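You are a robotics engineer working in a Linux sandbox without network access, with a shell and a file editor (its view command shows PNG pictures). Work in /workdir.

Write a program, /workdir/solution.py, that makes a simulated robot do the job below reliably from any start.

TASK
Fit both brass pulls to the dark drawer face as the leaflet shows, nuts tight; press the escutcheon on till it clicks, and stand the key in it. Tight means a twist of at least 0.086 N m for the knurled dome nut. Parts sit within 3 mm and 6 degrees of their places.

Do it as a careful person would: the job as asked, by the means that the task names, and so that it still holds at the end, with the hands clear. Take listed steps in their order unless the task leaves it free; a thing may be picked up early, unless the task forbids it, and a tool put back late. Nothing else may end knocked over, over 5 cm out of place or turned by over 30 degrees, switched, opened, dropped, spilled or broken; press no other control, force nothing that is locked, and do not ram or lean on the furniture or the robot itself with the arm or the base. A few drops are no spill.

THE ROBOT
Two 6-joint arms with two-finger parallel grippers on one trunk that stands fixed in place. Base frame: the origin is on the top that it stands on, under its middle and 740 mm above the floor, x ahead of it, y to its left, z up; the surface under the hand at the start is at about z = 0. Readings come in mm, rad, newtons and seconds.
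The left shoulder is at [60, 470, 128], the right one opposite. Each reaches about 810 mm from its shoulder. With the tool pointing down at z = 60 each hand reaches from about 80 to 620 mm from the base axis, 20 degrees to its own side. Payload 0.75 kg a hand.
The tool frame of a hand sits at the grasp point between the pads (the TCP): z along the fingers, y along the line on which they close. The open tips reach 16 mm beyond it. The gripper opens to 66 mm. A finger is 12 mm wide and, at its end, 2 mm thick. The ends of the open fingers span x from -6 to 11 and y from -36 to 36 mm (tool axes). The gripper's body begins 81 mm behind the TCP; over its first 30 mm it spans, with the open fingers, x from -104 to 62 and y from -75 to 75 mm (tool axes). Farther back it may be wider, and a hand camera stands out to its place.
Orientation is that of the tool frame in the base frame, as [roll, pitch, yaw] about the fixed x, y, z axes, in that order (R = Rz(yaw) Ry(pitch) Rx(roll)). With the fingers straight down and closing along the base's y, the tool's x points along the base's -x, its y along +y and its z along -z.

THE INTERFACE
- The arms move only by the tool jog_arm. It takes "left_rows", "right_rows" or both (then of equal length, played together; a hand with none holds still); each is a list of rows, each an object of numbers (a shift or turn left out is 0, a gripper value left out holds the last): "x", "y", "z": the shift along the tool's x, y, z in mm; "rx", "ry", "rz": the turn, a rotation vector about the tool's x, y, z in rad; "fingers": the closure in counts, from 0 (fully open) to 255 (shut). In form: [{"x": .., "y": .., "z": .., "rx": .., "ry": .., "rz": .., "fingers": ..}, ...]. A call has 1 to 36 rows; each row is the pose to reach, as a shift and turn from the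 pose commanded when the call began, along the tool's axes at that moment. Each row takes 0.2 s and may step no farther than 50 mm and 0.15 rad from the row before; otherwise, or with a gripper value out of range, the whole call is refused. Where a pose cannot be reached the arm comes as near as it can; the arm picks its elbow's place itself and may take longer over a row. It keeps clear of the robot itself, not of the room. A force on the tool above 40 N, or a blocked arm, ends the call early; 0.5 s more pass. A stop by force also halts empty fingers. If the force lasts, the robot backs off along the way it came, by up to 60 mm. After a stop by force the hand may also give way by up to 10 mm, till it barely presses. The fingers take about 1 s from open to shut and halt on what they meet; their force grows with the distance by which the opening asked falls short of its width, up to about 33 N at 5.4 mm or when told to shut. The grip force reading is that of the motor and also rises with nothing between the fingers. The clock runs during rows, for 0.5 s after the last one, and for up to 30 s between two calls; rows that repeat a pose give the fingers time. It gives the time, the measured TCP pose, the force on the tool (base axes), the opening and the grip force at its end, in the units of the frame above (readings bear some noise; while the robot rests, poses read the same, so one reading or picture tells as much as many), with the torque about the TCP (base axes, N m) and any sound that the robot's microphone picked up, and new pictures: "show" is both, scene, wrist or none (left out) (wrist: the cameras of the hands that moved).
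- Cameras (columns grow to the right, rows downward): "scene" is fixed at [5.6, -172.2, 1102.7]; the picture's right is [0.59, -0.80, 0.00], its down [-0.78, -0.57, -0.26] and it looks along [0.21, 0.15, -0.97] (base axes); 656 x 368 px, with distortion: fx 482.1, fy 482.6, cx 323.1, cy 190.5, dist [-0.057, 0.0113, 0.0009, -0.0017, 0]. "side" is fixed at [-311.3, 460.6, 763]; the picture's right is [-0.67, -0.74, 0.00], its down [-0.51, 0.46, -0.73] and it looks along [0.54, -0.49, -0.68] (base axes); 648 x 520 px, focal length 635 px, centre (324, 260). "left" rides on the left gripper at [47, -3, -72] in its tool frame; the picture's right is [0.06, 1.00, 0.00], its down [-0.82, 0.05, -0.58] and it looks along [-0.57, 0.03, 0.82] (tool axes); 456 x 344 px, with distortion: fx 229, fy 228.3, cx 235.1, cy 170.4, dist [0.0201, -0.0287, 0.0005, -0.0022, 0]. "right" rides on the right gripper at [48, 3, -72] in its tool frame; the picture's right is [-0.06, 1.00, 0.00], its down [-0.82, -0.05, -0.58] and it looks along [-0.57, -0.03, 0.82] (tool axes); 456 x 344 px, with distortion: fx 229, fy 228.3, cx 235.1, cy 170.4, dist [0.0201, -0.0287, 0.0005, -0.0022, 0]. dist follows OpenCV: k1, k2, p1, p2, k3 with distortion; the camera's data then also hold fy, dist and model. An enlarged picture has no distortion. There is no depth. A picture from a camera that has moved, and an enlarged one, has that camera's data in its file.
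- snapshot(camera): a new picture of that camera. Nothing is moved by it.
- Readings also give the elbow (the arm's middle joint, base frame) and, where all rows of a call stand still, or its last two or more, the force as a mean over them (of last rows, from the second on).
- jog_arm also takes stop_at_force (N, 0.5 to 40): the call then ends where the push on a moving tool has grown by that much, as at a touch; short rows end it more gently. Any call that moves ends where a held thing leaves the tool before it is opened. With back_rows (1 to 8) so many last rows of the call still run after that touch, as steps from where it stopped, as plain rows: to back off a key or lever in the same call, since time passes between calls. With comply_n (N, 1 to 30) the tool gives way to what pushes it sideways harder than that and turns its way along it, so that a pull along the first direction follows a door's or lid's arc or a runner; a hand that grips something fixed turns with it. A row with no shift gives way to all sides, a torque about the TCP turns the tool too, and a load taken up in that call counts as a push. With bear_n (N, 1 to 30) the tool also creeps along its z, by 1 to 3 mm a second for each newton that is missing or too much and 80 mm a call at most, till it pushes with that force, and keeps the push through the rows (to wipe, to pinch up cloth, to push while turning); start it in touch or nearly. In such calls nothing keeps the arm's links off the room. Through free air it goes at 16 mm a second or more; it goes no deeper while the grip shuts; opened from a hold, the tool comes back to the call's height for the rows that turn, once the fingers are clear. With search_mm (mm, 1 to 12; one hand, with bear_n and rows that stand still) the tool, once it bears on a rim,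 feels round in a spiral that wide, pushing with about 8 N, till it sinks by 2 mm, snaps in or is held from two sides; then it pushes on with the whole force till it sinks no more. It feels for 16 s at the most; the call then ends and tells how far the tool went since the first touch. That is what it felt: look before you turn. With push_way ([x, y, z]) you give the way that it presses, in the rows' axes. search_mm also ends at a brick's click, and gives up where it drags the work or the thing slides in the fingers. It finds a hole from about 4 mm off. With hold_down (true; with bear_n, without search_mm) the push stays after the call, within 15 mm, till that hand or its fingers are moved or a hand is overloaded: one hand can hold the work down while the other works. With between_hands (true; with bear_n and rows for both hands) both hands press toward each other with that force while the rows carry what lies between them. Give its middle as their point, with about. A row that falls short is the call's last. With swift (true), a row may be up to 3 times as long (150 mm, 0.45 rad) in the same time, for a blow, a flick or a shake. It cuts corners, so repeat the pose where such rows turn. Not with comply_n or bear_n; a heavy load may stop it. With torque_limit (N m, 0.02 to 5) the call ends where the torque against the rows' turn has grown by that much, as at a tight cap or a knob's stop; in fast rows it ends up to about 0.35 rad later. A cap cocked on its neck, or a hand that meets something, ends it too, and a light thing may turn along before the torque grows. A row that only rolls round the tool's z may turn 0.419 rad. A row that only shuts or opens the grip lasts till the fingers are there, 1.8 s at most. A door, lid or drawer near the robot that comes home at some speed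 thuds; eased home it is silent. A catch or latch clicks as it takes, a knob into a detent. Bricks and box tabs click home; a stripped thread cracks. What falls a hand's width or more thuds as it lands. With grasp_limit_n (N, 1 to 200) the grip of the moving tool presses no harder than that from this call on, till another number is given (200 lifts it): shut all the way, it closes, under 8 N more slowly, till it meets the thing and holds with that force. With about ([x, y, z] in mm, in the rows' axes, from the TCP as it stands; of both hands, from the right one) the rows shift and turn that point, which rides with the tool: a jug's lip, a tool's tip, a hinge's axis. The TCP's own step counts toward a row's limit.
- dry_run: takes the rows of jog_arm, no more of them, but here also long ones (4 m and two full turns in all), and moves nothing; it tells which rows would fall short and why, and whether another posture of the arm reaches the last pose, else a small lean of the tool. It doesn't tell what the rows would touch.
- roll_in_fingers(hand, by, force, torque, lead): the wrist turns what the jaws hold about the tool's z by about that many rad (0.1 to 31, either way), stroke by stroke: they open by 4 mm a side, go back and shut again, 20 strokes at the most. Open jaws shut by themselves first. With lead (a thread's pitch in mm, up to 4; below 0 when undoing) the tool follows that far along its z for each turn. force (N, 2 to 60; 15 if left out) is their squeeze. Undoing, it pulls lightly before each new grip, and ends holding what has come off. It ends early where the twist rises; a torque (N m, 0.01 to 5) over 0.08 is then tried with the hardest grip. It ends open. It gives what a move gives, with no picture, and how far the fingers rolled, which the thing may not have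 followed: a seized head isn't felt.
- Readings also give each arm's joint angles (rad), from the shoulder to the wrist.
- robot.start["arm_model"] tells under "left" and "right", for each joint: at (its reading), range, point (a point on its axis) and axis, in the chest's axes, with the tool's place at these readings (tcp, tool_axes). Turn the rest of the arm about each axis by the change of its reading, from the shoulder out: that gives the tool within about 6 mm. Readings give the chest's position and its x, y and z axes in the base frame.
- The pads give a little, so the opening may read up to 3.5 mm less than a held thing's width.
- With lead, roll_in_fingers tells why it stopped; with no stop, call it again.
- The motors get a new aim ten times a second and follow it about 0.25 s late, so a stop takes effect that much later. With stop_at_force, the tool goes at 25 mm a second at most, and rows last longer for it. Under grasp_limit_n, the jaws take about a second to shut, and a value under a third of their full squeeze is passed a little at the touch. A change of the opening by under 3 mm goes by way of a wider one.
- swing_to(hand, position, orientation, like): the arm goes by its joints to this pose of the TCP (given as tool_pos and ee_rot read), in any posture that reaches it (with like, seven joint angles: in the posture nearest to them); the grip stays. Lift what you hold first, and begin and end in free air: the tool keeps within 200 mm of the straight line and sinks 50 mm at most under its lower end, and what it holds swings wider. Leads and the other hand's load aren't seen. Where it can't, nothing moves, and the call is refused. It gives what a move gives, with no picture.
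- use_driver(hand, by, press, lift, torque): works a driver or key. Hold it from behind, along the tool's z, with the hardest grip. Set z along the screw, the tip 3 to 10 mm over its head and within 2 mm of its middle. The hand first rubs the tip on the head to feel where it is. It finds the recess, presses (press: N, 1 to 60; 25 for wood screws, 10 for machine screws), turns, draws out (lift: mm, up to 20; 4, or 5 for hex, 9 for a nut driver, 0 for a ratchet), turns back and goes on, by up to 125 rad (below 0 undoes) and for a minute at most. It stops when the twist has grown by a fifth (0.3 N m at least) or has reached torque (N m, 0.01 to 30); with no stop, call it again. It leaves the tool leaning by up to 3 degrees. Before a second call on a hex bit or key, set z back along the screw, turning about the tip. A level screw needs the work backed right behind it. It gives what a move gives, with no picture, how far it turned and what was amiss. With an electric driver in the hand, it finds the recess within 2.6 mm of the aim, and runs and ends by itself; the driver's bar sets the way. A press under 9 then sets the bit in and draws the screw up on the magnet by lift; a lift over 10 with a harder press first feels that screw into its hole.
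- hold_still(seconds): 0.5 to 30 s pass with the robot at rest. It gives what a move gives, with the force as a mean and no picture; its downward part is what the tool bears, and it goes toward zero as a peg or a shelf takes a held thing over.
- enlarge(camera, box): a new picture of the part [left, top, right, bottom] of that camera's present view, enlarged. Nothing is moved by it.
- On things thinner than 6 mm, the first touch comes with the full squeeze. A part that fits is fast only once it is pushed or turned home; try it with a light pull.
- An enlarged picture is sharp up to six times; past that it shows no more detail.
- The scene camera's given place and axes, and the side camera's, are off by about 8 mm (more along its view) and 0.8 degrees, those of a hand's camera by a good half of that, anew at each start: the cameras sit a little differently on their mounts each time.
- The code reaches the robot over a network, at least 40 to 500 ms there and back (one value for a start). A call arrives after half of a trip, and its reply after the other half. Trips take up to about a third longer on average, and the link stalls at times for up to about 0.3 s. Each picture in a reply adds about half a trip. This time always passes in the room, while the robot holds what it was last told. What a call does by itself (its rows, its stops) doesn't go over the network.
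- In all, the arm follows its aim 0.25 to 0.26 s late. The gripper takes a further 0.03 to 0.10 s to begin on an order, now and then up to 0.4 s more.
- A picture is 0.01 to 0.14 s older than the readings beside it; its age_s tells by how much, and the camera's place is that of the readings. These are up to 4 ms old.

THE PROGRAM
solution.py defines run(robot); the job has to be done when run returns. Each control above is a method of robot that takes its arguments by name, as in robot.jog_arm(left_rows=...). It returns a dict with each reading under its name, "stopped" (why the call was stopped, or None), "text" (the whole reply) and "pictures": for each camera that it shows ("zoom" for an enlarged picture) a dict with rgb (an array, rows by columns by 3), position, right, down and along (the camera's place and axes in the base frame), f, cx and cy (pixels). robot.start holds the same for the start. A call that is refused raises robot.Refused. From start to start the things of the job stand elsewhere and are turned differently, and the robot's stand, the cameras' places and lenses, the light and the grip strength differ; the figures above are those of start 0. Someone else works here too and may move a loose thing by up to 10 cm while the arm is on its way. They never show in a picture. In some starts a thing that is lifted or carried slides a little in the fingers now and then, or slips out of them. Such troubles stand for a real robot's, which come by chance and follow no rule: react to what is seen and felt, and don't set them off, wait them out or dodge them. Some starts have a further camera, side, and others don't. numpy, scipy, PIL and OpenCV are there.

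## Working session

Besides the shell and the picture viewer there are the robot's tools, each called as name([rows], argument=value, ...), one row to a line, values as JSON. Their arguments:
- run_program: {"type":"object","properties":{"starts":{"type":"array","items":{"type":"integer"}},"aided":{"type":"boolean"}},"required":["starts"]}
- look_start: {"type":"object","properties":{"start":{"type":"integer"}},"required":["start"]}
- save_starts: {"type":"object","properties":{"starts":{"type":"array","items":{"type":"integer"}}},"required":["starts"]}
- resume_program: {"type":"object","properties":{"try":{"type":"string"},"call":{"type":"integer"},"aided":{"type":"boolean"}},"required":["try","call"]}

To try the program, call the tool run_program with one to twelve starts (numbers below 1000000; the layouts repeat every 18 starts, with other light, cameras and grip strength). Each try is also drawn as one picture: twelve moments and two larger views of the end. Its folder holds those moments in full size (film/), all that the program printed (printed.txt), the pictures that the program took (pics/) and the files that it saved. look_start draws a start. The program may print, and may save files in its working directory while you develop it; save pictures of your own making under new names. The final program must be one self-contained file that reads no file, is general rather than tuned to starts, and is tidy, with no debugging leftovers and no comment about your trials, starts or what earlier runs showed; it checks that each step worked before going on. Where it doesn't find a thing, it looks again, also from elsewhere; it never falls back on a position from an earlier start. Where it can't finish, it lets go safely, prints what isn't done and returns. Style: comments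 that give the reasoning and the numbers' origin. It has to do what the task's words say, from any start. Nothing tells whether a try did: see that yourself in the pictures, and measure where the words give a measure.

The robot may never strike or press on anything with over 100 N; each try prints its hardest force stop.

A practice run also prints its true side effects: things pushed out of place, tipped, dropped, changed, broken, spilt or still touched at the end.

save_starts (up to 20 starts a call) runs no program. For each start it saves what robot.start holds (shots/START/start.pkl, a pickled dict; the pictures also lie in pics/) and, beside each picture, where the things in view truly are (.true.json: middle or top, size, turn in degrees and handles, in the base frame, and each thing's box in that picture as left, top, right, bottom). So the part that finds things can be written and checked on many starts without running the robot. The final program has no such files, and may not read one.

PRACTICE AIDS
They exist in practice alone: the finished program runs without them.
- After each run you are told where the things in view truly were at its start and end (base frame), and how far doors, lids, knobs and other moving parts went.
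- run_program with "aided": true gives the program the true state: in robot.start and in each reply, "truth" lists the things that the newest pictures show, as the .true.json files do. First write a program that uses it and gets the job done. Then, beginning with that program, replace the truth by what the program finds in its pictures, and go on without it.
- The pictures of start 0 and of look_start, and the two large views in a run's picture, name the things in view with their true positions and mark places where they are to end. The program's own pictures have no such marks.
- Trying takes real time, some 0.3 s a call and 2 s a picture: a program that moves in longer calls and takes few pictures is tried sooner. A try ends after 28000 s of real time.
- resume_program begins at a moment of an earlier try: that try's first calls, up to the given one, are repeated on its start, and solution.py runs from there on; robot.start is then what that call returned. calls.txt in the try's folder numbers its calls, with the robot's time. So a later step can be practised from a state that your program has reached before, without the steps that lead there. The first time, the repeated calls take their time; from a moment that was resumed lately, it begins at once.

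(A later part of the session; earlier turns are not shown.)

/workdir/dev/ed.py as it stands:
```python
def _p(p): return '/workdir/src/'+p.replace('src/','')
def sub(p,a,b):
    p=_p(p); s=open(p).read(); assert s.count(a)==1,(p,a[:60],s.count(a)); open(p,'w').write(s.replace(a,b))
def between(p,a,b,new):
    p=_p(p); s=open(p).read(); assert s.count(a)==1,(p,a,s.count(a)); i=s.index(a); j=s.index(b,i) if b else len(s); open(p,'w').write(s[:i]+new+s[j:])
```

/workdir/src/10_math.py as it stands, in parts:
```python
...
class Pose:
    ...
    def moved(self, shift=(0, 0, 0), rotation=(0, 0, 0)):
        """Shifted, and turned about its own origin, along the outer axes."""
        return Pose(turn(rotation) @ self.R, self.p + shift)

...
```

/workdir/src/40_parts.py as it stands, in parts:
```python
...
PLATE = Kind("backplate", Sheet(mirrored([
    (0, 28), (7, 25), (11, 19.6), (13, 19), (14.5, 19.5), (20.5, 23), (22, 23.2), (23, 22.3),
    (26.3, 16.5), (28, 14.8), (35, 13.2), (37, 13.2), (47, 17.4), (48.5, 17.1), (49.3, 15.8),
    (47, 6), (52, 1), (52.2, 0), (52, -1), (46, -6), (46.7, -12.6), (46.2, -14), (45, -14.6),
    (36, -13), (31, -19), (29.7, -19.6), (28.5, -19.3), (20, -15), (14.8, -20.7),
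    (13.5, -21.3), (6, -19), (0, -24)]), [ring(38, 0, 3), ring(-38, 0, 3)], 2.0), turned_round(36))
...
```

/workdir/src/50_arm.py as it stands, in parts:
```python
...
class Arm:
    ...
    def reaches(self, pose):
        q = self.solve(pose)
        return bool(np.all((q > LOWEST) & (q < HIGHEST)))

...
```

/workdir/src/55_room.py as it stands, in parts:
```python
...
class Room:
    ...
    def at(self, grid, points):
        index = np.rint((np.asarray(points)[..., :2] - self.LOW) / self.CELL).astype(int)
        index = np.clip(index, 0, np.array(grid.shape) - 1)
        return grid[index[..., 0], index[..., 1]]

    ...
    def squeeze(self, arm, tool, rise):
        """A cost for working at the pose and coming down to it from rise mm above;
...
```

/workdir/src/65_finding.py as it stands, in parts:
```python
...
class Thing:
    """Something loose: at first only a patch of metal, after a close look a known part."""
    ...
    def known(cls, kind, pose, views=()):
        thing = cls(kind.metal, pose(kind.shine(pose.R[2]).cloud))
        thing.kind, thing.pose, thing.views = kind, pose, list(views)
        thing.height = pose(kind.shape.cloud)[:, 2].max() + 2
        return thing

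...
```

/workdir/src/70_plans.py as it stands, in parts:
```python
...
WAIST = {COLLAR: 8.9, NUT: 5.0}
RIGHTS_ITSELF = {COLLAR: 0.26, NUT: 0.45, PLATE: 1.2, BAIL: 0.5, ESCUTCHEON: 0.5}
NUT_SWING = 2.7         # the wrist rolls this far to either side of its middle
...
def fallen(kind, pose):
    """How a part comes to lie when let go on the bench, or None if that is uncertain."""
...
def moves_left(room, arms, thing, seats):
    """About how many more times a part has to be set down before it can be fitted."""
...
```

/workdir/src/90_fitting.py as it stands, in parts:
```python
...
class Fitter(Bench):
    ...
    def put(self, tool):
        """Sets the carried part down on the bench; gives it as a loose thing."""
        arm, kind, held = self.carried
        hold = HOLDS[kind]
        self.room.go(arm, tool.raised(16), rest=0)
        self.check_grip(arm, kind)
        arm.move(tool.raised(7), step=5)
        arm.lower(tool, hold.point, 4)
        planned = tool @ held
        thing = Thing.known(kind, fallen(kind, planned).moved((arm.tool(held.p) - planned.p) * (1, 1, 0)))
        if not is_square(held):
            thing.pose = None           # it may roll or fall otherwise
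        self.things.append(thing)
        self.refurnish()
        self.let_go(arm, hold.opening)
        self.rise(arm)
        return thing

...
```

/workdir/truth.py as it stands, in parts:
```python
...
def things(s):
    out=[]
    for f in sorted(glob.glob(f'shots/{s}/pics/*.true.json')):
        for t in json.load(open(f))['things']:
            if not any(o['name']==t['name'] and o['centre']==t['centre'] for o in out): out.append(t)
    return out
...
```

```bash
cd /workdir; cat src/55_room.py; cat dev/job.py
```

```text
# ---------------------------------------------------------------- the room

def hand_points():
    """The gripper's body as the interface gives it, and its camera, in the tool frame."""
    xs, ys = np.linspace(-104, 62, 7), np.linspace(-75, 75, 7)
    return np.array([(x, y, -81) for x in xs for y in ys]
                    + [(x, y, -135) for x in xs[::2] for y in ys[::2]]
                    + [(64, y, -60) for y in (-21, 21)])


def finger_points(gap, heights=(0, 6, 12, 20, 30, 45, 65)):
    """Points on both fingers at some heights above their tips (see finger_rim)."""
    return np.array([(x, side * y, TIPS - h) for h in heights for side in (-1, 1)
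                     for x in np.linspace(-1.8 - 0.355 * h, 8.2 + 0.187 * h, 3)
                     for y in (gap / 2, gap / 2 + 2 + 0.47 * h)])


HAND_POINTS = hand_points()
TALL = 2000.0


class Room:
    """What stands on the bench, as heights on a grid, and the ways round it.

    There are three maps. close is true to size, for the fingers at work. near has
    everything 8 mm broader, and the arm must keep out of it. wide has everything
    22 mm broader, and the arm keeps out of it where it can."""

    CELL, LOW = 2.5, np.array([-300.0, -900.0])

    def __init__(self, arms):
        self.x, self.y = np.float32(np.mgrid[self.LOW[0]:850:self.CELL, self.LOW[1]:900:self.CELL])
        self.cells = np.stack([self.x, self.y, 0 * self.x], -1)
        # The camera mast at the origin, and the arms' feet. The robot itself keeps
        # a wider berth round those, as dry_run tells it.
        self.robot = np.max([self.disc((0, 0), 32, TALL), self.disc((0, 0), 50, 80)]
                            + [self.disc(arm.shoulder, radius, height) for arm in arms
                               for radius, height in ((102, 30), (70, 85), (48, 170))], axis=0)
        self.berth = np.max([self.disc(arm.shoulder, 90, 150) for arm in arms], axis=0)
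        self.close, self.near = self.robot, self.spread(self.robot, 8)
        self.wide = self.spread(np.maximum(self.robot, self.berth), 22)
        self.spurned = []       # tool poses at which a grip has failed

    def disc(self, centre, radius, height):
        return np.float32(height) * (np.hypot(self.x - centre[0], self.y - centre[1]) < radius)

    def spread(self, heights, by):
        size = 2 * round(by / self.CELL) + 1
        return cv2.dilate(np.float32(heights), cv2.getStructuringElement(cv2.MORPH_ELLIPSE, (size, size)))

    def at(self, grid, points):
        index = np.rint((np.asarray(points)[..., :2] - self.LOW) / self.CELL).astype(int)
        index = np.clip(index, 0, np.array(grid.shape) - 1)
        return grid[index[..., 0], index[..., 1]]

    def chart(self, views, face):
        """Maps the bench from the survey's pictures."""
        counts = np.zeros((2, 4) + self.x.shape, np.uint8)
        for view in views:
            paper = view.grey & (view.light > 0.7 * np.percentile(view.light, 80))
            layers = np.stack([np.ones_like(paper), view.bench, paper, view.brown], -1)
            for count, height in zip(counts, (0, TRAY_HEIGHT)):
                pixels = np.concatenate([view.pixels(strip + UP * height) for strip in np.array_split(self.cells, 10)])
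                values, plain = view.sample(layers, pixels)
                count += np.moveaxis(values, -1, 0) * plain
        seen, bench, paper, _ = counts[0]
        # A tray is where the pictures show brown wood, and not the bench, at both heights.
        sighted, blue, _, brown = counts.sum(0)
        self.trays = np.zeros(self.x.shape)
        for patch in patches(opened((blue < 0.2 * sighted) & (brown > 0.4 * sighted), 3), 800):
            cv2.fillConvexPoly(self.trays, cv2.convexHull(np.int32(patch)), TRAY_HEIGHT)
        x, y = np.moveaxis(face.inverse()(self.cells)[..., :2], -1, 0)
        # The bench stands in a corner: walls run along its right end and its back.
        walls = (x > 690 - 10) | (y > 430 - 10)
        self.bare = closed(bench > 0, 11) & ~walls & (self.robot == 0) & (self.x > -30) & (x > -670)
        board = (np.abs(x) < FACE_HALF[0] + 1) & (np.abs(y) < FACE_HALF[1] + 1)
        clamps = (np.abs(np.abs(x) - 130) < 22) & (np.abs(y) < 79)
        self.board = board
        self.bare &= ~board & ~clamps
        self.leaflet = self.slope((bench == 0) & (paper > 0.4 * seen) & (y > 60) & ~walls)
        self.fixed = np.max([self.robot, TALL * walls, FACE_HEIGHT * (board | clamps), self.leaflet]
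                            + [self.disc(face(stud), 10, FACE_HEIGHT + 29) for stud in STUDS], axis=0)
        # Where a loose part may lie: on the bench or a tray, within reach.
        self.open = (self.fixed == 0) & (self.x > -30) & (self.x < 600) & (x > -670)
        # Trays with their rests, and the things lying at the back, stay under 28 mm.
        self.low = 28.0 * ((bench == 0) & (seen > 0) & ~self.bare & (self.x > 100))

    def slope(self, paper):
        """The leaflet's heights: from its front edge it leans back at 54 degrees, up to 265 mm."""
        found = patches(opened(closed(paper, 9), 7), 2000)
        if not found:
            raise Trouble("the leaflet is not in view, so the way round it is unknown")
        mask = np.zeros(paper.shape, np.uint8)
        cv2.fillConvexPoly(mask, cv2.convexHull(np.int32(max(found, key=len))), 1)
        mask = grown(mask, 2)
        behind = np.cumsum(np.maximum.accumulate(mask, axis=0), axis=0) * self.CELL
        return np.minimum(behind * 1.38, 275) * (behind < 260)

    def furnish(self, loose):
        """Makes the maps; loose lists the (place, radius, height) of movable things."""
        self.close, heights, free = np.maximum(self.fixed, self.trays), np.maximum(self.fixed, self.low), self.bare
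        for place, radius, height in loose:
            disc = self.disc(place, radius, height)
            heights, free = np.maximum(heights, disc), free & (disc == 0)
            if height > 70:
                self.close = np.maximum(self.close, disc)
        self.near = self.spread(heights, 8)
        self.wide = self.spread(np.max([heights, self.berth, self.spread(self.leaflet, 15)], axis=0), 22)
        self.space = cv2.distanceTransform(free.astype(np.uint8), cv2.DIST_L2, 5) * self.CELL

    # -- how much room there is

    def margins(self, arm, q, fingers=True):
        """The arm's least height over the near and the wide map, in mm.

        It counts the hand's body, the forearm (100 mm thick) and, unless they are at
        work, the fingers with what they hold."""
        tool = arm.tool_at(q)
        plane = turn(UP * q[0])
        knuckle = arm.shoulder + plane @ (300 * np.sin(q[1]), 0, 300 * np.cos(q[1]))
        axis = np.linspace(knuckle, tool.p - HAND * tool.R[:, 2], 9)
        rim = np.c_[ring(0, 0, 30, 4), np.full(4, -50)] @ plane.T
        points = np.r_[tool(HAND_POINTS), (axis[:, None] + rim).reshape(-1, 3)]
        if fingers:
            points = np.r_[points, tool(np.r_[finger_points(arm.gap, (0, 30, 65)), arm.load])]
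        return [float(np.min(points[:, 2] - self.at(grid, points))) for grid in (self.near, self.wide)]

    def admits(self, arm, pose):
        """Whether the arm can stand at the pose with its fingers in free air."""
        return arm.reaches(pose) and self.margins(arm, arm.solve(pose))[1] > 8

    def squeeze(self, arm, tool, rise):
        """A cost for working at the pose and coming down to it from rise mm above;
        infinite if the arm does not reach or does not fit."""
        if not (arm.reaches(tool) and arm.reaches(tool.raised(rise))):
            return np.inf
        # Close to its foot, the arm leans farther back toward the wall as the hand rises.
        near, wide = np.min([self.margins(arm, arm.solve(tool.raised(height)), fingers=False)
                             for height in (0, rise + 20)], axis=0)
        # The wrist is 540 mm out when the elbow has 55 degrees left to straighten, and
        # 578 mm at 35 degrees. Any straighter, the arm cannot be steered finely.
        stretch = max(length(tool.p - HAND * tool.R[:, 2] - arm.shoulder) - 540, 0) / 38
        return np.inf if near < 5 or stretch > 1 else 3 * (wide < 5) + stretch + 0.1 * abs(arm.solve(tool)[5])

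    def finger_squeeze(self, tool, gaps):
        """A cost for the fingers' nearness to fixed things, on the way down and as they shut."""
        points = tool(np.concatenate([finger_points(gap) for gap in gaps]))
        heights = self.at(self.close, points[:, None] + np.c_[ring(0, 0, 3, 6), np.zeros(6)])
        inside = (points[:, 2:] < heights) & (heights > points[:, 2].min() + 4)     # not their floor
        return np.inf if inside.all(1).any() else 0.3 * inside.sum()

    def spurns(self, tool):
        """Whether the fingers would come down just as they have once failed to."""
        pads = [(3.2, -15, TIPS), (3.2, 15, TIPS)]
        return any(np.linalg.norm(tool(pads)[:, None] - other(pads), axis=2).min(1).max() < 3
                   and angle_between(tool.R[:, 2], other.R[:, 2]) < 0.12 for other in self.spurned)

    def in_sight(self, eye, points, grid):
        steps = np.linspace(points, np.broadcast_to(eye, np.shape(points)), 60)[1:]
        return np.all(steps[..., 2] > self.at(grid, steps), axis=0)

    # -- getting about

    def perch(self, arm, pose):
        """The pose raised as little as will put it in free air."""
        heights = np.arange(0, 100, 12)
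        margins = np.array([self.margins(arm, np.clip(arm.solve(pose.raised(height)), LOWEST, HIGHEST))
                            for height in heights])
        return pose.raised(heights[np.argmax(np.minimum(margins[:, 0], 18) + 100 * (margins[:, 1] > 18))])

    def go(self, arm, pose, rest=2):
        """Takes the arm to a pose: straight up into free air, across, and straight down."""
        start, end = self.perch(arm, arm.tool), self.perch(arm, pose)
        first, last = (np.clip(arm.solve(p), LOWEST, HIGHEST) for p in (start, end))
        least = min(8, self.margins(arm, first)[0], self.margins(arm, last)[0]) - 3
        routes = [[]] + [[aloft(arm, start, height, radii, heading), aloft(arm, end, height, radii, heading)]
                         for height in (0, 125, 175, 235) for radii in ((0, 900), (320, 500), (320, 380))
                         for heading in (2.0, 1.1)]
        best = np.inf, None
        for route in routes:
            path = [first]
            for point in route + [end]:
                path += arm.line(path[-1], point)
            near, wide = np.array([self.margins(arm, q) for q in path]).T
            cost = np.sum(wide < 12) + len(path) / 20
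            if near.min() >= max(least, -20) and cost < best[0]:
                best = cost, route
                if wide.min() >= 12:
                    break
        if best[1] is None:
            raise Trouble(f"there is no clear way for the {arm.name} arm")
        poses, before = [], arm.tool
        for point in [start] + best[1] + [end, pose]:
            if length(point.p - before.p) + 100 * length(turn_of(point.R @ before.R.T)) > 0.5:
                poses.append(point)
            before = point
        arm.move(*(poses or [pose]), rest=rest)


def aloft(arm, pose, height, radii, heading):
    """The pose at no less than that height, within the given distances of the shoulder,
    and swung no farther toward the other arm than the heading; 1.1 rad clears the mast."""
    out = (pose.p - arm.shoulder) * (1, 1, 0)
    swing = turn(UP * arm.side * max(-arm.side * angle_about(UP, X_AXIS, out) - heading, 0))
    place = arm.shoulder + swing @ unit(out) * np.clip(length(out), *radii)
    return Pose(swing @ pose.R, (*place[:2], max(pose.p[2], height)))


def hand_axes(yaw, tilt):
    """Fingers down, tipped toward the camera's side by tilt, then turned about the upright."""
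    return turn(UP * yaw) @ turn(Y_AXIS * tilt) @ DOWN


def fanned(arm, heading, radius, height, tilt):
    """A pose in the arm's own plane; degrees, with the heading counted toward the other arm."""
    yaw = -arm.side * np.radians(heading)
    place = arm.shoulder[:2] + radius * np.array([np.cos(yaw), np.sin(yaw)])
    return Pose(hand_axes(yaw, np.radians(tilt)), (*place, height))


def sighting_pose(arm, point, yaw, tilt, distance):
    """The tool's pose that shows a point just beyond the fingertips, 15 degrees off their line."""
    axes = hand_axes(yaw, tilt)
    return Pose(axes, point - axes @ (arm.mount.p + distance * np.array([-0.257, 0, 0.966])))


def viewpoints(room, arm, point, size, tilt_wanted=0.1):
    """Two poses 70 mm apart from which the arm sees a thing well, or None."""
    rim = point + np.c_[ring(0, 0, 0.4 * size, 8), np.zeros(8)]
    options = []
    for tilt, yaw, distance in product((0, 0.25, -0.25, 0.5, -0.5, 0.75), AROUND, (170, 215)):
        middle = sighting_pose(arm, point, yaw, tilt, distance)
        if arm.reaches(middle):
            poses = [middle @ Pose(p=Y_AXIS * side) for side in (-35, 35)]
            hidden = 1 - np.mean([room.in_sight(pose(arm.mount.p), rim, room.fixed) for pose in poses])
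            options.append((2 * abs(tilt - tilt_wanted) + 0.1 * abs(arm.solve(middle)[5])
                            + 4 * hidden + distance / 100 + 0.2 * DICE.random(), poses))
    for _, poses in sorted(options, key=lambda option: option[0]):
        if all(room.admits(arm, pose) for pose in poses):
            return sorted(poses, key=lambda pose: length(pose.p - arm.tool.p))
    return None
import io
def P3(p): return '%s y%.0f t%.0f'%(p.p.round(1),p.yaw*57.3,p.tilt*57.3)
class _P(pickle.Pickler):
    def persistent_id(s,o):
        if isinstance(o,type) and o.__name__ in('Pose','Arm','Thing','View') : return ('class',o.__name__)
        if isinstance(o,Kind): return ('kind',o.name)
        if isinstance(o,Rec): return ('robot',)
class _U(pickle.Unpickler):
    def persistent_load(s,i):
        return globals()[i[1]] if i[0]=='class' else {k.name:k for k in HOLDS}[i[1]] if i[0]=='kind' else REC[0]
def dumps(o):
    f=io.BytesIO(); _P(f,4).dump(o); return zlib.compress(f.getvalue())
def loads(b): return _U(io.BytesIO(zlib.decompress(b))).load()
def light(o,**k):
    o=copy.copy(o); o.__dict__.update(k); return o
def checkpoint(b,what):
    arms=[]
    for a in b.arms:
        w=View.__new__(View); w.__dict__={k:a.whole.__dict__[k] for k in('lens','dist','size','zoom','camera')}
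        arms.append(light(a,whole=w,reply={k:v for k,v in a.reply.items() if k!='pictures'}))
    d={k:v for k,v in b.__dict__.items() if k not in('room','arms','things','carried','robot','begun')}
    d.update(arms=arms,begun=b.begun and (b.arms.index(b.begun[0]),)+tuple(b.begun[1:]),things=[light(t,views=[]) for t in b.things],carried=b.carried and (b.arms.index(b.carried[0]),)+tuple(b.carried[1:]))
    keep('check',what=what,blob=dumps(d)); log('CHECK',what)
def keep_room(b): keep('room',blob=dumps({k:getattr(b.room,k) for k in('bare','board','leaflet','fixed','open','low','trays')}))
def restore(blob,room):
    b=Fitter.__new__(Fitter); b.__dict__.update(loads(blob)); b.room=Room(b.arms); b.room.__dict__.update(loads(room)); b.refurnish()
    if b.carried: b.carried=(b.arms[b.carried[0]],)+tuple(b.carried[1:])
    if b.begun: b.begun=(b.arms[b.begun[0]],)+tuple(b.begun[1:])
    return b
def state(b):
    return dict(face=(b.face.R,b.face.p),arms=[(a.offsets,(a.base.R,a.base.p),a.mount.R,a.mount.p,a.balance,a.bias,a.learned,a.given_mount.R) for a in b.arms])
def wrap_(owner,name,after=None,before=None):
    f=owner[name] if isinstance(owner,dict) else getattr(owner,name)
    def g(*a,**k):
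        if before: before(*a,**k)
        r=f(*a,**k)
        if after: after(r,*a,**k)
        return r
    if isinstance(owner,dict): owner[name]=g
    else: setattr(owner,name,g)
def _seen(v,s,*a): v.n=REC[0].n; keep('view',arm=s.name,q=s.q,cam=(v.camera.R,v.camera.p),gap=s.gap,balance=s.balance,args=a)
def F(a): return np.round(a.reply[a.name+'_contact_force']).astype(int)
def _agree(r,kind,pose,views):
    if sys._getframe(2).f_code.co_name!='rated':
        who=sys._getframe(2).f_code.co_name; keep('fit',who=who,kind=kind.name,R=pose.R,p=pose.p,views=[v.n for v in views],score=r); log('   fit',who,kind.name,P3(pose),'%.2f'%r)
def _ident(r,kinds,views,place,face):
    place=place.place
    log(' identify',[k.name[:3] for k in kinds],place.round(),'->','%.2f'%r[0],r[1] and r[1].name,r[2] and P3(r[2]))
    keep('fit',who='identify',kind=r[1] and r[1].name,R=r[2] and r[2].R,p=r[2].p if r[2] else place,views=[v.n for v in views],score=r[0])
def install():
    G=globals()
    wrap_(Arm,'look',_seen); wrap_(G,'agreement',_agree); wrap_(G,'identify',_ident)
    wrap_(Bench,'sighted',lambda r,b,v,t,w:(r or w==130) and log(' sighted' if w==130 else ' REST',t.place.round(),'%.0f'%t.size,'->',*['%d,%d/%d'%(*x.place[:2],x.size) for x in r]))
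    wrap_(Bench,'take_stock',lambda r,b,v:log('stock',*['%s%d,%d/%d'%(t.metal[0],*t.place[:2],t.size) for t in b.things]))
    wrap_(Fitter,'advance',before=lambda b,k:checkpoint(b,k.name))
    wrap_(Fitter,'mount',before=lambda b,s:(checkpoint(b,'mount'),log(' MOUNT',b.carried[1].name,b.carried[0].name,s.p.round(1))))
    wrap_(Fitter,'secure',after=lambda r,b,k,**kw:log('DONE',k.name,'t=%.0f'%max(a.reply['time_s'] for a in b.arms)))
    wrap_(Fitter,'ways',lambda r,b,t,g:(len(r)<2 or g is tipped_grips) and log('  ways',g.__name__,len(r),'best %.1f'%min([w[0] for w in r]+[99])))
    wrap_(Arm,'lower',lambda r,a,*x:log('   lower left %.1f'%r))
    wrap_(Fitter,'withstands',lambda r,b,a:log('  withstands',r,'fr %.3f'%np.median(a.frictions)))
    wrap_(Fitter,'press_home',before=lambda b:log(' PRESS'))
    wrap_(G,'shows_keyway',lambda r,p,v:log('  keyway',P3(p),len(v),'%.0f'%r))
    wrap_(Fitter,'pick',before=lambda b,a,t,tool:log(' PICK',t.kind.name,a.name,P3(t.pose),'tool t%.0f q5 %.1f'%(180-tool.tilt*57.3,a.solve(tool)[5])),after=lambda r,b,a,t,tool:log('  held',P3(b.carried[2]),'gap',a.gap,a.reply[a.name+'_gripper_force']))
    wrap_(Fitter,'put',before=lambda b,tool:log(' PUT',b.carried[1].name,b.carried[0].name,P3(tool@b.carried[2]),'tool t%.0f'%(180-tool.tilt*57.3)))
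    wrap_(Fitter,'measure_held',lambda r,b,a,k,h,s:log('  in hand moved',(r.p-h.p).round(1),(turn_of(r.R@h.R.T)*57.3).round(1),'gap',a.gap))
    wrap_(Fitter,'free_hands',before=lambda b:checkpoint(b,'free_hands'))
    S={}
    wrap_(Arm,'settle',before=lambda a,pose,pt,*x,**k:S.update(n=REC[0].n,goal=pose(pt),pt=pt),after=lambda r,a,pose,pt,*x,**k:log('   settle in %d'%(REC[0].n-S['n']),(a.tool(pt)-pose(pt)).round(1)))
    wrap_(Arm,'sink',lambda r,a,d,pt,*x,**k:log('   sink %.1f'%d,(a.tool(pt)-S['goal']).round(1) if np.allclose(S.get('pt',9),pt) else a.tool(pt).round(1),F(a)))
    wrap_(Arm,'roll',lambda r,a,ang,*x,**k:log('   roll %.2f q5 %.2f T %.2f'%(ang,a.q[5],a.twist),a.tool((0,0,TIPS)).round(1),'gap',a.gap,a.reply['stopped'] or ''))
    wrap_(Arm,'grip',lambda r,a,g:g==0 and log('   shut',a.gap))
    def _read(r,a,reply):
        if REC[0] and (reply.get('stopped') or 'heard' in reply['text']): log('   !!',[l[:260] for l in reply['text'].splitlines() if not l.startswith(('left','right','time','chest'))])
    wrap_(Arm,'read',_read)
    _init=Trouble.__init__
    def init(s,*a):
        _init(s,*a); log('TROUBLE',*a); S['t']=S.get('t',0)+1
        if S['t']>MOST: raise RuntimeError('too many troubles')
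    Trouble.__init__=init
    wrap_(Bench,'learn',lambda r,b:(log('face',P3(b.face),'cpu %.0f'%time.process_time()),keep('state',**state(b)),keep_room(b)))
RESUME=None; ONLY={}; MOST=40
_run=run
def run(robot):
    robot=REC[0]=Rec(robot); install()
    try:
        if RESUME:
            b=restore(*[base64.b64decode(x) for x in RESUME]); keep('state',**state(b)); keep_room(b); log('resumed')
            resumed(b)
        else:
            for pos,kinds in ONLY.items():
                if np.allclose(robot.start['left_tool_pos'],pos,atol=.3):
                    for k in list(SEATS):
                        v=SEATS.pop(k)
                        if k.name[:3] in kinds: SEATS[k]=v
            _run(robot)
    except Exception: log(traceback.format_exc()); print(traceback.format_exc()[-120:])
    log('END cpu %.0f'%time.process_time())
def resumed(b):
    try:
        if b.carried or b.begun: b.free_hands()
        for kind,seats in b.seats.items():
            if seats: b.persist(partial(b.advance,kind),lambda:not seats,12+6*len(seats))
    except Trouble as t: print('Giving up',t)
    b.withdraw()
```

```bash
cd /workdir/dev; timeout 500 python t27.py 0 1 2>&1 | head -12 | cut -c1-900; cat ../truth.py; python - <<'E'
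import sys; sys.path.insert(0,'/workdir')
from truth import things
for t in things(16): print(t['name'],t['centre'],t['tilt'])
E
```

```text
-- 014_start16 [259.9  104.47]
Traceback (most recent call last):
  File "/workdir/dev/t27.py", line 27, in <module>
    th=b.find(kind); ways=ways_to_take(b.room,b.arms,th,square_grips); plan=direct_plan(b.room,th,ways,b.seats[kind])
  File "/workdir/src/80_job.py", line 200, in find
    self.survey()
    ~~~~~~~~~~~^^
  File "/workdir/src/80_job.py", line 129, in survey
    self.take_stock([view for arm in self.arms for view in self.sweep(arm, shift)])
                                                           ~~~~~~~~~~^^^^^^^^^^^^
  File "/workdir/src/80_job.py", line 44, in sweep
    self.use(arm).grip(WIDEST)
import json,glob
def things(s):
    out=[]
    for f in sorted(glob.glob(f'shots/{s}/pics/*.true.json')):
        for t in json.load(open(f))['things']:
            if not any(o['name']==t['name'] and o['centre']==t['centre'] for o in out): out.append(t)
    return out
if __name__=='__main__':
    for s in range(18):
        T=things(s)
        print('--',s)
        for n in ['brass backplate','brass bail','brass pivot collar','knurled dome nut','brass escutcheon','steel drawer key','brasses leaflet']:
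            print('  ',n.split()[-1][:6],' '.join('(%d,%d,%d%s%s)'%(*t['centre'], '' if n.split()[-1] in('collar','nut') else ' y%d'%t['yaw'],' t%d'%t['tilt'] if t['tilt'] else '') for t in T if t['name']==n),end=' |')
        print()
```

```bash
cd /workdir; (timeout 570 python dev/t27.py 0 4 > v/t27a.txt 2>&1 &  timeout 570 python dev/t27.py 4 8 > v/t27b.txt 2>&1; wait); cat v/t27a.txt v/t27b.txt | cut -c1-900
```

```text
-- 014_start16 [259.9  104.47]
ba:l8.9 ba:l9.9 ba:l3.5 ba:l10.8 co:r6.8 <co r t180(36)>425,-132 t90(40)> <co r t90(36)>126,-88 t0(40)> co:r4.5 <co r t0(-0)>125,-52 t0(-0)> co:l5.3 co:l4.5 nu:r3.8 Traceback (most recent call last):
  File "/workdir/dev/t27.py", line 37, in <module>
    try: a,i,place=resting_plan(b.room,b.arms,kind,[(c,a,t.inverse()@th.pose) for c,a,t in ways],b.seats[kind])
                   ~~~~~~~~~~~~^^^^^^^^^^^^^^^^^^^^^^^^^^^^^^^^^^^^^^^^^^^^^^^^^^^^^^^^^^^^^^^^^^^^^^^^^^^^^^^^
  File "/workdir/src/70_plans.py", line 239, in resting_plan
    if free > 8 and arm.reaches(tool) and room.at(room.space, fallen(kind, tool @ held)(cloud)).min() > 8:
                                                              ~~~~~~~~~~~~~~~~~~~~~~~~~^^^^^^^
TypeError: 'NoneType' object is not callable
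-- 015_start9 [269.62  54.29]
ba:l8.9 ba:l10.9 ba:l7.7 ba:l7.4 co:r6.7 co:r6.7 <co r t0(-0)>155,20 t0(-0)> co:l3.2 co:l2.6 nu:r3.5 nu:r3.7 <nu r t0(-0)>165,10 t0(-0)> nu:l3.5 nu:l8.6 <es r t0(-0)>140,10 t0(-0)> es:l3.1 ke:r8.5(t11) 8s
-- 015_start12 [312.3  107.17]
ba:l5.6 ba:l10.0 ba:l3.5 ba:l4.4 <co r t0(14)>187,-55 t0(14)> co:r2.7 <co r t0(-0)>157,-2 t0(-0)> co:l3.4 <co r t0(-0)>142,2 t0(-0)> co:l4.9 co:l5.2 nu:r6.9 nu:l5.4 Traceback (most recent call last):
  File "/workdir/dev/t27.py", line 37, in <module>
    try: a,i,place=resting_plan(b.room,b.arms,kind,[(c,a,t.inverse()@th.pose) for c,a,t in ways],b.seats[kind])
                   ~~~~~~~~~~~~^^^^^^^^^^^^^^^^^^^^^^^^^^^^^^^^^^^^^^^^^^^^^^^^^^^^^^^^^^^^^^^^^^^^^^^^^^^^^^^^
  File "/workdir/src/70_plans.py", line 239, in resting_plan
    if free > 8 and arm.reaches(tool) and room.at(room.space, fallen(kind, tool @ held)(cloud)).min() > 8:
                                                              ~~~~~~~~~~~~~~~~~~~~~~~~~^^^^^^^
TypeError: 'NoneType' object is not callable
```

```bash
cd /workdir; cat src/50_arm.py
```

```text
# ---------------------------------------------------------------- the arm

# Link lengths from the robot's arm model; the upper arm is cranked by CRANK rad.
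UPPER_ARM, FOREARM, HAND, CRANK = 305.9, 300.0, 199.8, 0.1959
# The model's joint ranges less 0.05 rad for offsets and lag, with the elbow up and short
# of straight, and the wrist bent downward. Joints are counted alike on both arms.
LOWEST = np.array([-3.0, -1.76, 0.5, -3.0, 0.15, -3.0])
HIGHEST = np.array([3.0, 1.17, 3.05, 3.0, 2.15, 3.0])
TIPS = 16.0             # the fingertips' z in the tool frame
WIDEST = 66.0


def forward(q):
    """The tool's pose as seen from the shoulder."""
    plane = turn(UP * q[0])
    upper, fore = q[1] + CRANK, q[1] + q[2]
    wrist = plane @ (UPPER_ARM * np.sin(upper) + FOREARM * np.sin(fore), 0,
                     UPPER_ARM * np.cos(upper) + FOREARM * np.cos(fore))
    axes = plane @ turn(Y_AXIS * fore) @ turn(UP * q[3]) @ turn(Y_AXIS * q[4]) @ turn(UP * q[5])
    return Pose(axes, wrist + HAND * axes[:, 2])


def backward(pose):
    """The joints for such a pose; if it is too far, the arm points at it, all but straight."""
    wrist = pose.p - HAND * pose.R[:, 2]
    bend = np.arccos(np.clip((wrist @ wrist - UPPER_ARM ** 2 - FOREARM ** 2)
                             / (2 * UPPER_ARM * FOREARM), -1, np.cos(0.13)))
    upper = (np.arctan2(length(wrist[:2]), wrist[2])
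             - np.arctan2(FOREARM * np.sin(bend), UPPER_ARM + FOREARM * np.cos(bend)))
    waist = np.arctan2(wrist[1], wrist[0])
    rest = (turn(UP * waist) @ turn(Y_AXIS * (upper + bend))).T @ pose.R
    return np.array([waist, upper - CRANK, bend + CRANK, np.arctan2(rest[1, 2], rest[0, 2]),
                     np.arccos(np.clip(rest[2, 2], -1, 1)), np.arctan2(rest[2, 1], -rest[2, 0])])


def lag(q, way):
    """By how much the soft joints rest beyond their command, when last moved that way.

    Weight makes shoulder and elbow sag, and friction holds every joint back; the
    figures are in rad, fitted to where the arm comes to rest in many postures."""
    shoulder = 0.016 * np.sin(q[1] + CRANK) + 0.010 * np.sin(q[1] + q[2])
    return (np.array([0, shoulder, 0.011 * np.sin(q[1] + q[2]), 0, 0, 0])
            - way * np.array([0.0045, 0.0025 + 0.56 * abs(shoulder), 0.009, 0.002, 0.002, 0.006]))


def given_camera(picture):
    return Pose(orthonormal(np.c_[picture["right"], picture["down"], picture["along"]]), picture["position"])


def finger_rim(gap, side, height=30.0):
    """A finger's outline as the hand's camera sees it, in the tool frame.

    It runs down the inner far edge, along the 10 mm tip and up the outer near
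    edge; the slopes were fitted to enlarged pictures of the fingers."""
    y = gap / 2
    return np.array([(-1.8 - 0.355 * height, y + 0.096 * height, TIPS - height),
                     (-1.8, y, TIPS), (8.2, y, TIPS), (8.2, y + 1.5, TIPS),
                     (8.2 + 0.187 * height, y + 1.5 + 0.47 * height, TIPS - height)]) * (1, side, 1)


class Arm:
    """One arm: where it truly is, and how to get it to a pose in spite of its soft joints."""

    def __init__(self, robot, name, sounds):
        self.robot, self.name, self.sounds = robot, name, sounds
        start = robot.start
        self.shoulder = np.add(start["chest position"], start["arm_model"][name]["point"][1])
        self.side = np.sign(self.shoulder[1])
        self.offsets = np.zeros(6)          # true joint angles less those read
        self.base = Pose(p=self.shoulder)   # where the shoulder truly is
        self.learned = np.zeros((2, 6))     # further lag, moving backward and forward
        self.bias = np.zeros(3)             # of the position reading, against the pictures' data
        self.balance = np.ones(3)           # gains that undo the camera's colour cast
        self.frictions = [0.12]             # what the wrist's roll has read when turning freely, in N m
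        self.load = np.zeros((0, 3))        # points of what it holds, in the tool frame
        self.read(start)
        self.aim = self.q - lag(self.q, 0)  # the joints' command
        # Where the readings put the camera on the hand (the place is their mean over
        # many turns of the wrist), and where it truly sits.
        picture = start["pictures"][name]
        self.given_mount = Pose(self.tool.R.T @ given_camera(picture).R, (47.5, -2.85 * self.side, -71.7))
        self.mount = self.given_mount
        self.whole = View(picture, None)    # for its lens

    # -- where it is

    def read(self, reply):
        """The pose reads finer than the joints do, so the joints are taken from it."""
        self.reply = reply
        axes = Rotation.from_euler("xyz", reply[self.name + "_ee_rot"]).as_matrix()
        self.q = backward(Pose(axes, reply[self.name + "_tool_pos"] + self.bias - self.shoulder))
        self.gap = reply[self.name + "_finger_gap"]
        self.twist = reply[self.name + "_torque"][2]

    def ask(self, control, **arguments):
        """Calls one of the robot's controls, and notes the sounds that it reports."""
        try:
            reply = control(**arguments)
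        except self.robot.Refused as refusal:
            raise Trouble(f"the {self.name} arm refused a call: {refusal}") from refusal
        self.sounds += re.findall(r"\w+", " ".join(re.findall(r"^heard:(.*)", reply["text"], re.MULTILINE)))
        return reply

    def tool_at(self, q):
        return self.base @ forward(q + self.offsets)

    @property
    def tool(self):
        return self.tool_at(self.q)

    def solve(self, pose):
        q = backward(self.base.inverse() @ pose) - self.offsets
        q[5] = wrap(q[5])
        return q

    def over(self, pose, point):
        """How much higher a point (tool axes) is than the pose would have it."""
        return float(self.tool(point)[2] - pose(point)[2])

    def reaches(self, pose):
        q = self.solve(pose)
        return bool(np.all((q > LOWEST) & (q < HIGHEST)))

    # -- what it sees

    def look(self, point=None, size=0.0):
        """A picture from the hand; given a point, enlarged to about size mm round it."""
        if point is None:
            picture = self.ask(self.robot.snapshot, camera=self.name)["pictures"][self.name]
        else:
            local = self.tool.inverse()(point)
            half = self.whole.lens[0, 0] * size / length(local - self.mount.p) / 2
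            half = np.clip(half / self.whole.size[1], 1 / 12, 1 / 2) * self.whole.size
            centre = np.clip(self.whole.pixels(local, self.mount), half, self.whole.size - half)
            box = np.r_[centre - half, centre + half].tolist()
            picture = self.ask(self.robot.enlarge, camera=self.name, box=box)["pictures"]["zoom"]
        # The picture's own data are later and steadier than the last reading.
        tool = given_camera(picture) @ self.given_mount.inverse()
        self.bias += 0.25 * np.clip(tool.p - self.reply[self.name + "_tool_pos"] - self.bias, -1, 1)
        self.q = backward(tool.moved(-self.shoulder))
        view = View(picture, self.tool @ self.mount, self.q, self.balance)
        self.hide_fingers(view, self.gap)
        return view

    def hide_fingers(self, view, gap):
        """Marks the pixels behind the fingers and their carriages."""
        mask = np.zeros(view.hidden.shape, np.uint8)
        for side in (-1, 1):
            rim = np.r_[finger_rim(gap, side, 75)[:-1], finger_rim(gap, side, 46)[-1:]]
            rim = np.r_[rim, rim[[-1, 0]] + (0, 90 * side, 0)]
            rim = np.concatenate([np.linspace(a, b, 8) for a, b in zip(rim, np.roll(rim, -1, 0))])
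            cv2.fillPoly(mask, [np.int32(np.rint(view.pixels(rim, self.mount)))], 1)
        view.hidden = grown(mask, 1 + view.zoom)

    # -- how it moves

    def jog(self, rows, aim, may_stop=(), **options):
        """Plays rows that end at the joint command aim, and tells whether they were stopped.
        That is trouble, unless the reason has one of the words in may_stop."""
        self.read(self.ask(self.robot.jog_arm, **{self.name + "_rows": rows}, **options))
        stopped = self.reply["stopped"]
        # After a stop the robot holds the measured pose, making up for the sag itself.
        self.aim = self.q - lag(self.q, 0) if stopped else aim
        if stopped and not any(words in stopped for words in may_stop):
            raise Trouble(f"the {self.name} arm stopped: {stopped}")
        return bool(stopped)

    def row(self, aim):
        """A joint command as a row, which counts from the pose commanded before."""
        step = forward(self.aim).inverse() @ forward(aim)
        return dict(zip(("x", "y", "z", "rx", "ry", "rz"), np.r_[step.p, turn_of(step.R)].tolist()))

    def send(self, aims, **fingers):
        """Plays joint commands, in as few calls as will hold them."""
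        while len(aims):
            rows = []
            for aim in aims[:36]:
                rows.append(self.row(aim) | fingers)
                if length([rows[-1][axis] for axis in ("rx", "ry", "rz")]) > 2.9:
                    break       # beyond half a turn the vector flips
            self.jog(rows, aims[len(rows) - 1])
            aims = aims[len(rows):]

    def is_allowed(self, pose):
        """Whether the robot lets the hand go there. It keeps it up to 200 mm from its own foot."""
        out = (pose.p - self.shoulder) * (1, 1, 0)
        if length(out) > 215:
            return True
        # The dry run keeps quiet about a pose that is missed by up to 4 mm.
        q = self.solve(pose.moved(-4 * unit(out)))
        rows = [self.row(aim) for aim in np.linspace(self.aim, q - lag(q, 0), 5)[1:]]
        verdict = self.ask(self.robot.dry_run, **{self.name + "_rows": rows})
        return str(len(rows)) not in verdict.get(self.name + " hand would fall short", "").split("(")[0]

    def roll(self, angle, step=0.4, **options):
        """Turns the last joint alone; positive is clockwise with the fingers down."""
        rows = [{"rz": float(a)} for a in np.linspace(0, angle, int(np.ceil(abs(angle) / step)) + 1)[1:]]
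        return self.jog(rows + rows[-1:], self.aim + angle * np.eye(6)[5], **options)

    def aim_for(self, q, way):
        """The command that brings the joints to q, each moving its way (-1, 0 or 1)."""
        return q - lag(q, way) - ((1 - way) * self.learned[0] + (1 + way) * self.learned[1]) / 2

    def follow(self, path, rest=2, learn=False):
        """Moves through joint angles; a joint that need not move is left unloaded.

        The arm needs about a second to come to rest, so rest rows repeat the end.
        With learn, what it then still lacks is added to later commands."""
        aims, before = [self.aim], self.q
        for q in path:
            way = np.sign(q - before) * (np.abs(q - before) > 0.0004)
            aim = self.aim_for(q, way)
            step = forward(aims[-1]).inverse() @ forward(aim)
            # A row may go 50 mm and 0.15 rad.
            parts = int(max(length(step.p) / 46, length(turn_of(step.R)) / 0.14,
                            np.abs(aim - aims[-1]).max() / 0.2)) + 1
            aims.extend(np.linspace(aims[-1], aim, parts + 1)[1:])
            before = q
        self.send(aims[1:] + aims[-1:] * rest)
        if learn:
            self.learned += 0.5 * np.clip(self.q - before, -0.008, 0.008) * (way == [[-1], [1]])
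            self.learned = np.clip(self.learned, -0.015, 0.015)

    def line(self, start, pose, step=36.0):
        """Joint angles from joints start to the pose, eased at both ends.

        The tool keeps evenly to its height and to its distance from the shoulder, so
        it neither dips on the way nor cuts in close to the arm's own foot."""
        end = np.clip(self.solve(pose), LOWEST, HIGHEST)
        ends = [self.tool_at(q).p - self.shoulder for q in (start, end)]
        first, last = (np.array([length(p[:2]), np.arctan2(p[1], p[0]), p[2]]) for p in ends)
        turns = np.abs(end - start)
        rows = max(length(ends[1] - ends[0]) / step,
                   (turns[0] + turns[3:].max()) / 0.13 if turns[3:].max() > 0.3 else 0)
        speeds = np.minimum(np.arange(1, int(rows) + 2 + (rows > 1)), 2.0)
        speeds = np.minimum(speeds, speeds[::-1])
        path = []
        for part in np.cumsum(speeds) / speeds.sum():
            # Turning as the joints would keeps the wrist's roll within its range.
            even = start + (end - start) * part
            radius, heading, height = first + (last - first) * part
            place = self.shoulder + (radius * np.cos(heading), radius * np.sin(heading), height)
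            q = self.solve(Pose(self.tool_at(even).R, place))
            path.append(np.clip(even + wrap(q - even), LOWEST, HIGHEST))
        return path

    def path_through(self, poses, step=36.0):
        path = [self.q]
        for pose in poses:
            path += self.line(path[-1], pose, step)
        return path[1:]

    def move(self, *poses, step=36.0, rest=2):
        self.follow(self.path_through(poses, step), rest)

    def anchor(self):
        """Makes the command known exactly, by giving one afresh. Only in free air."""
        aim = self.aim_for(self.q, np.zeros(6))
        pose = forward(aim).moved(self.shoulder)
        self.read(self.ask(self.robot.swing_to, hand=self.name, position=pose.p.tolist(),
                           orientation=Rotation.from_matrix(pose.R).as_euler("xyz").tolist(),
                           like=list(self.reply[self.name + "_joint angles"])))
        self.aim = aim

    def levers(self, q, point):
        """How a point that rides with the tool moves with each of the three big joints."""
        here = self.tool_at(q)(point)
        return np.array([(self.tool_at(q + 1e-4 * e)(point) - here) / 1e-4 for e in np.eye(6)[:3]]).T

    def lifted(self, q, point, height):
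        """The joints q with the shoulder alone turned so that a point rises by that height."""
        q, wanted = q.copy(), self.tool_at(q)(point)[2] + height
        for _ in range(2):
            q[1] += (wanted - self.tool_at(q)(point)[2]) / self.levers(q, point)[2, 1]
        return q

    def poised(self, pose, point, height):
        """The pose from which the shoulder alone lowers a point by that height to the given pose."""
        return self.tool_at(self.lifted(self.solve(pose), point, height))

    def pinned(self, pose, point, slack):
        """Joints that put a point (tool axes) where the pose has it.

        The wrist joints stick and then jump by 0.008 rad, or 1.6 mm at the fingers. Those
        within slack (rad) stay as they are, and the big joints make up for them."""
        q = self.solve(pose)
        q[3:] = np.where(np.abs(q - self.q)[3:] < slack, self.q[3:], q[3:])
        for _ in range(2):
            q[:3] += np.linalg.solve(self.levers(q, point), pose(point) - self.tool_at(q)(point))
        return q

    def settle(self, pose, point, above, within=0.5):
        """Holds a point above where the pose has it, so that the shoulder alone, in
        lowering it, takes it there to within so many mm.

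        The joints move in jerks, so each try lands afresh, about a millimetre off.
        What counts as near enough therefore grows from try to try."""
        window = np.clip(0.6 * above, 1.5, 2.5)
        for allowed in within + 0.08 * np.arange(16):
            goal = self.lifted(self.pinned(pose, point, 0.024 * allowed), point, above)
            height = self.over(pose, point)
            miss = length(self.tool_at(self.lifted(self.q, point, -height))(point) - pose(point))
            if miss < allowed and abs(height - above) < window and np.all(goal[3:] == self.q[3:]):
                return
            # A joint that is good enough is left alone.
            levers = self.levers(goal, point)
            sideways = np.linalg.norm(levers[:2] - np.outer(levers[:2, 1], levers[2]) / levers[2, 1], axis=0)
            for joint in (0, 2):
                if abs(goal - self.q)[joint] * sideways[joint] < 0.65 * allowed:
                    goal[joint] = self.q[joint]
            if abs((goal - self.q)[1] * levers[2, 1]) < window - 0.8 and abs(height - above) < window:
                goal[1] = self.q[1]
            self.follow([goal], rest=3, learn=True)
        raise Trouble(f"the {self.name} arm does not come to rest where it should")

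    def sink(self, depth, point, further=False):
        """Lowers a point by the shoulder alone. What it meets holds it back at little force.

        Going further, the other joints keep their commands, as each new one shakes them."""
        path = np.linspace(self.q, self.lifted(self.q, point, -depth), 2 + int(abs(depth) / 3))[1:]
        if further:
            shoulder = np.eye(6)[1]
            aims = [np.where(shoulder, self.aim_for(q, shoulder * np.sign(depth)), self.aim) for q in path]
            self.send(aims + aims[-1:] * 2)
        else:
            self.follow(path)

    def lower(self, pose, point, push=0.0):
        """Sinks a point to the pose and push mm beyond, unless something holds it up.
        Gives the height that it has left.

        At 450 mm from the shoulder the arm yields about 1 mm to the newton, and less by
        the square nearer in. It goes by stages, none of which can press with over 15 N."""
        stage = np.clip(15 * (self.levers(self.q, point)[2, 1] / 450) ** 2, 3, 20)
        further = False
        while True:
            height = self.over(pose, point)
            depth = min(height + push, stage)
            self.sink(depth, point, further)
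            if depth < stage or height - self.over(pose, point) < 0.4 * depth:
                return self.over(pose, point)
            further = True

    def relax(self):
        """Takes off the push that the soft joints keep up against what the tool touches."""
        self.follow([self.q], rest=0)

    def grip(self, gap):
        """Opens or shuts the fingers to about that gap; the counts are from trials in air."""
        counts = np.interp(gap, (0, 9.9, 21.9, 34.8, 50.7, WIDEST), (255, 215, 170, 120, 60, 0))
        self.send([self.aim] * 2, fingers=int(counts))
```

```bash
cd /workdir; python - <<'E'
import sys; sys.path.insert(0,'dev')
from ed import *
sub('70_plans.py','''            if free > 8 and arm.reaches(tool) and room.at(room.space, fallen(kind, tool @ held)(cloud)).min() > 8:
                drawn.append((cost + 25 / min(free, 35), index, tool))
        for cost, index, tool in sorted(drawn, key=lambda item: item[0] + abs(item[2].p[1]) / 100):
            _, arm, held = choices[index]
            cost += room.squeeze(arm, tool, 20)
            if cost < np.inf:
                left = moves_left(room, arms, Thing.known(kind, fallen(kind, tool @ held)), seats)
''','''            lying = free > 8 and arm.reaches(tool) and fallen(kind, tool @ held)
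            if lying and room.at(room.space, lying(cloud)).min() > 8:
                drawn.append((cost + 25 / min(free, 35), index, tool, lying))
        for cost, index, tool, lying in sorted(drawn, key=lambda item: item[0] + abs(item[2].p[1]) / 100):
            arm = choices[index][1]
            cost += room.squeeze(arm, tool, 20)
            if cost < np.inf:
                left = moves_left(room, arms, Thing.known(kind, lying), seats)
''')
sub('70_plans.py','NUT: 0.45, PLATE','NUT: 0.46, PLATE')
sub('90_fitting.py','''        thing = Thing.known(kind, fallen(kind, planned).moved((arm.tool(held.p) - planned.p) * (1, 1, 0)))
''','''        lying = fallen(kind, planned) or planned
        thing = Thing.known(kind, lying.moved((arm.tool(held.p) - planned.p) * (1, 1, 0)))
''')
E
grep -n "RIGHTS_ITSELF =" src/*.py; (timeout 570 python dev/t27.py 0 4 > v/t27a.txt 2>&1 &  timeout 570 python dev/t27.py 4 8 > v/t27b.txt 2>&1; wait); cat v/t27a.txt v/t27b.txt | cut -c1-900
```

```text
src/70_plans.py:43:RIGHTS_ITSELF = {COLLAR: 0.26, NUT: 0.46, PLATE: 1.2, BAIL: 0.5, ESCUTCHEON: 0.5}
-- 014_start16 [259.9  104.47]
ba:l8.9 ba:l9.9 ba:l3.5 ba:l10.8 co:r6.8 <co r t180(36)>425,-132 t90(40)> <co r t90(36)>126,-88 t0(40)> co:r4.5 <co r t0(-0)>125,-52 t0(-0)> co:l5.3 co:l4.5 nu:r3.8 <nu l t0(14)>140,132 t0(14)> nu:l3.0 nu:r7.4 nu:l5.3 <es r t0(-0)>134,29 t0(-0)> es:l3.5 ke:r9.4(t26) 17s
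-- 015_start2 [265.57  52.84]
ba:l5.8 ba:l13.8 ba:l6.7 ba:l5.2 <co r t0(14)>147,97 t0(14)> co:l2.5 <co r t0(29)>167,15 t0(29)> co:r2.2 co:r6.9 co:l5.6 <nu r t90(40)>169,-16 t0(36)> nu:r2.5 nu:r2.5 <nu r t0(-0)>152,0 t0(-0)> nu:l3.7 nu:l3.8 es:r6.8 ke:r8.5(t11) 12s
-- 015_start3 [320.96   1.15]
ba:l5.8 <ba l t21(21)>195,-8 t0(-0)> ba:r3.4 ba:l5.3 <ba l t3(3)>199,-25 t0(-0)> ba:r3.3 <co r t90(14)>207,-42 t90(14)> <co r t90(36)>201,23 t0(40)> co:l2.7 co:r8.2 co:r3.9 <co r t90(-0)>159,19 t90(-0)> <co l t90(36)>214,-1 t0(40)> co:l3.7 nu:r7.0 nu:r3.6 nu:l5.1 <nu r t0(-0)>215,0 t0(-0)> nu:l4.0 es:r9.6 ke:r8.1(t-0) 16s
-- 015_start4 [316.41  11.8 ]
ba:l5.9 <ba l t0(-0)>198,2 t0(-0)> ba:r3.3 ba:l8.7 <ba l t26(26)>193,9 t0(-0)> ba:r3.7 co:r4.9 co:r4.7 co:l9.3 co:l5.4 nu:r4.5 nu:r6.2 <nu r t0(14)>210,30 t0(14)> nu:l2.8 nu:l8.8 es:r6.2 ke:r8.2(t11) 6s
-- 015_start9 [269.62  54.29]
ba:l8.9 ba:l10.9 ba:l7.7 ba:l7.4 co:r6.7 co:r6.7 <co r t0(-0)>155,20 t0(-0)> co:l3.2 co:l2.6 nu:r3.5 nu:r3.7 <nu r t0(-0)>165,10 t0(-0)> nu:l3.5 nu:l8.6 <es r t0(-0)>140,10 t0(-0)> es:l3.1 ke:r8.5(t11) 8s
-- 015_start12 [312.3  107.17]
ba:l5.6 ba:l10.0 ba:l3.5 ba:l4.4 <co r t0(14)>187,-55 t0(14)> co:r2.7 <co r t0(-0)>157,-2 t0(-0)> co:l3.4 <co r t0(-0)>142,2 t0(-0)> co:l4.9 co:l5.2 nu:r6.9 nu:l5.4 <nu r t0(36)>215,67 t0(36)> nu:l3.3 nu:l5.8 <es r t0(-0)>177,-1 t0(-0)> es:l3.9 ke:r10.0(t32) 12s
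-- 015_start13 [322.94   5.23]
ba:l5.6 <ba l t21(21)>168,10 t0(-0)> ba:r4.2 <ba l t3(3)>173,74 t0(-0)> ba:l3.3 <ba l t3(3)>172,-16 t0(-0)> ba:r3.7 <co r t90(-0)>179,7 t90(-0)> <co l t90(36)>209,55 t0(40)> co:l2.4 co:r3.8 co:r6.2 <co r t0(14)>205,27 t0(14)> co:l3.5 nu:r5.2 nu:r10.2 <nu r t0(-0)>190,2 t0(-0)> nu:l3.5 nu:l4.5 es:r7.3 ke:r8.2(t11) 14s
-- 015_start15 [317.92  55.95]
ba:l5.9 <ba l t0(-0)>148,-46 t0(-0)> ba:r4.0 ba:l4.4 ba:r4.3 co:r4.4 co:r8.4 <co r t0(-0)>182,-2 t0(-0)> co:l3.8 co:l6.0 nu:r6.5 nu:l3.7 <nu r t90(32)>220,-6 t0(40)> nu:r2.7 <nu r t0(36)>172,95 t0(36)> nu:l4.0 <es r t13(13)>192,-3 t0(-0)> es:l3.3 ke:r9.0(t20) 9s
```

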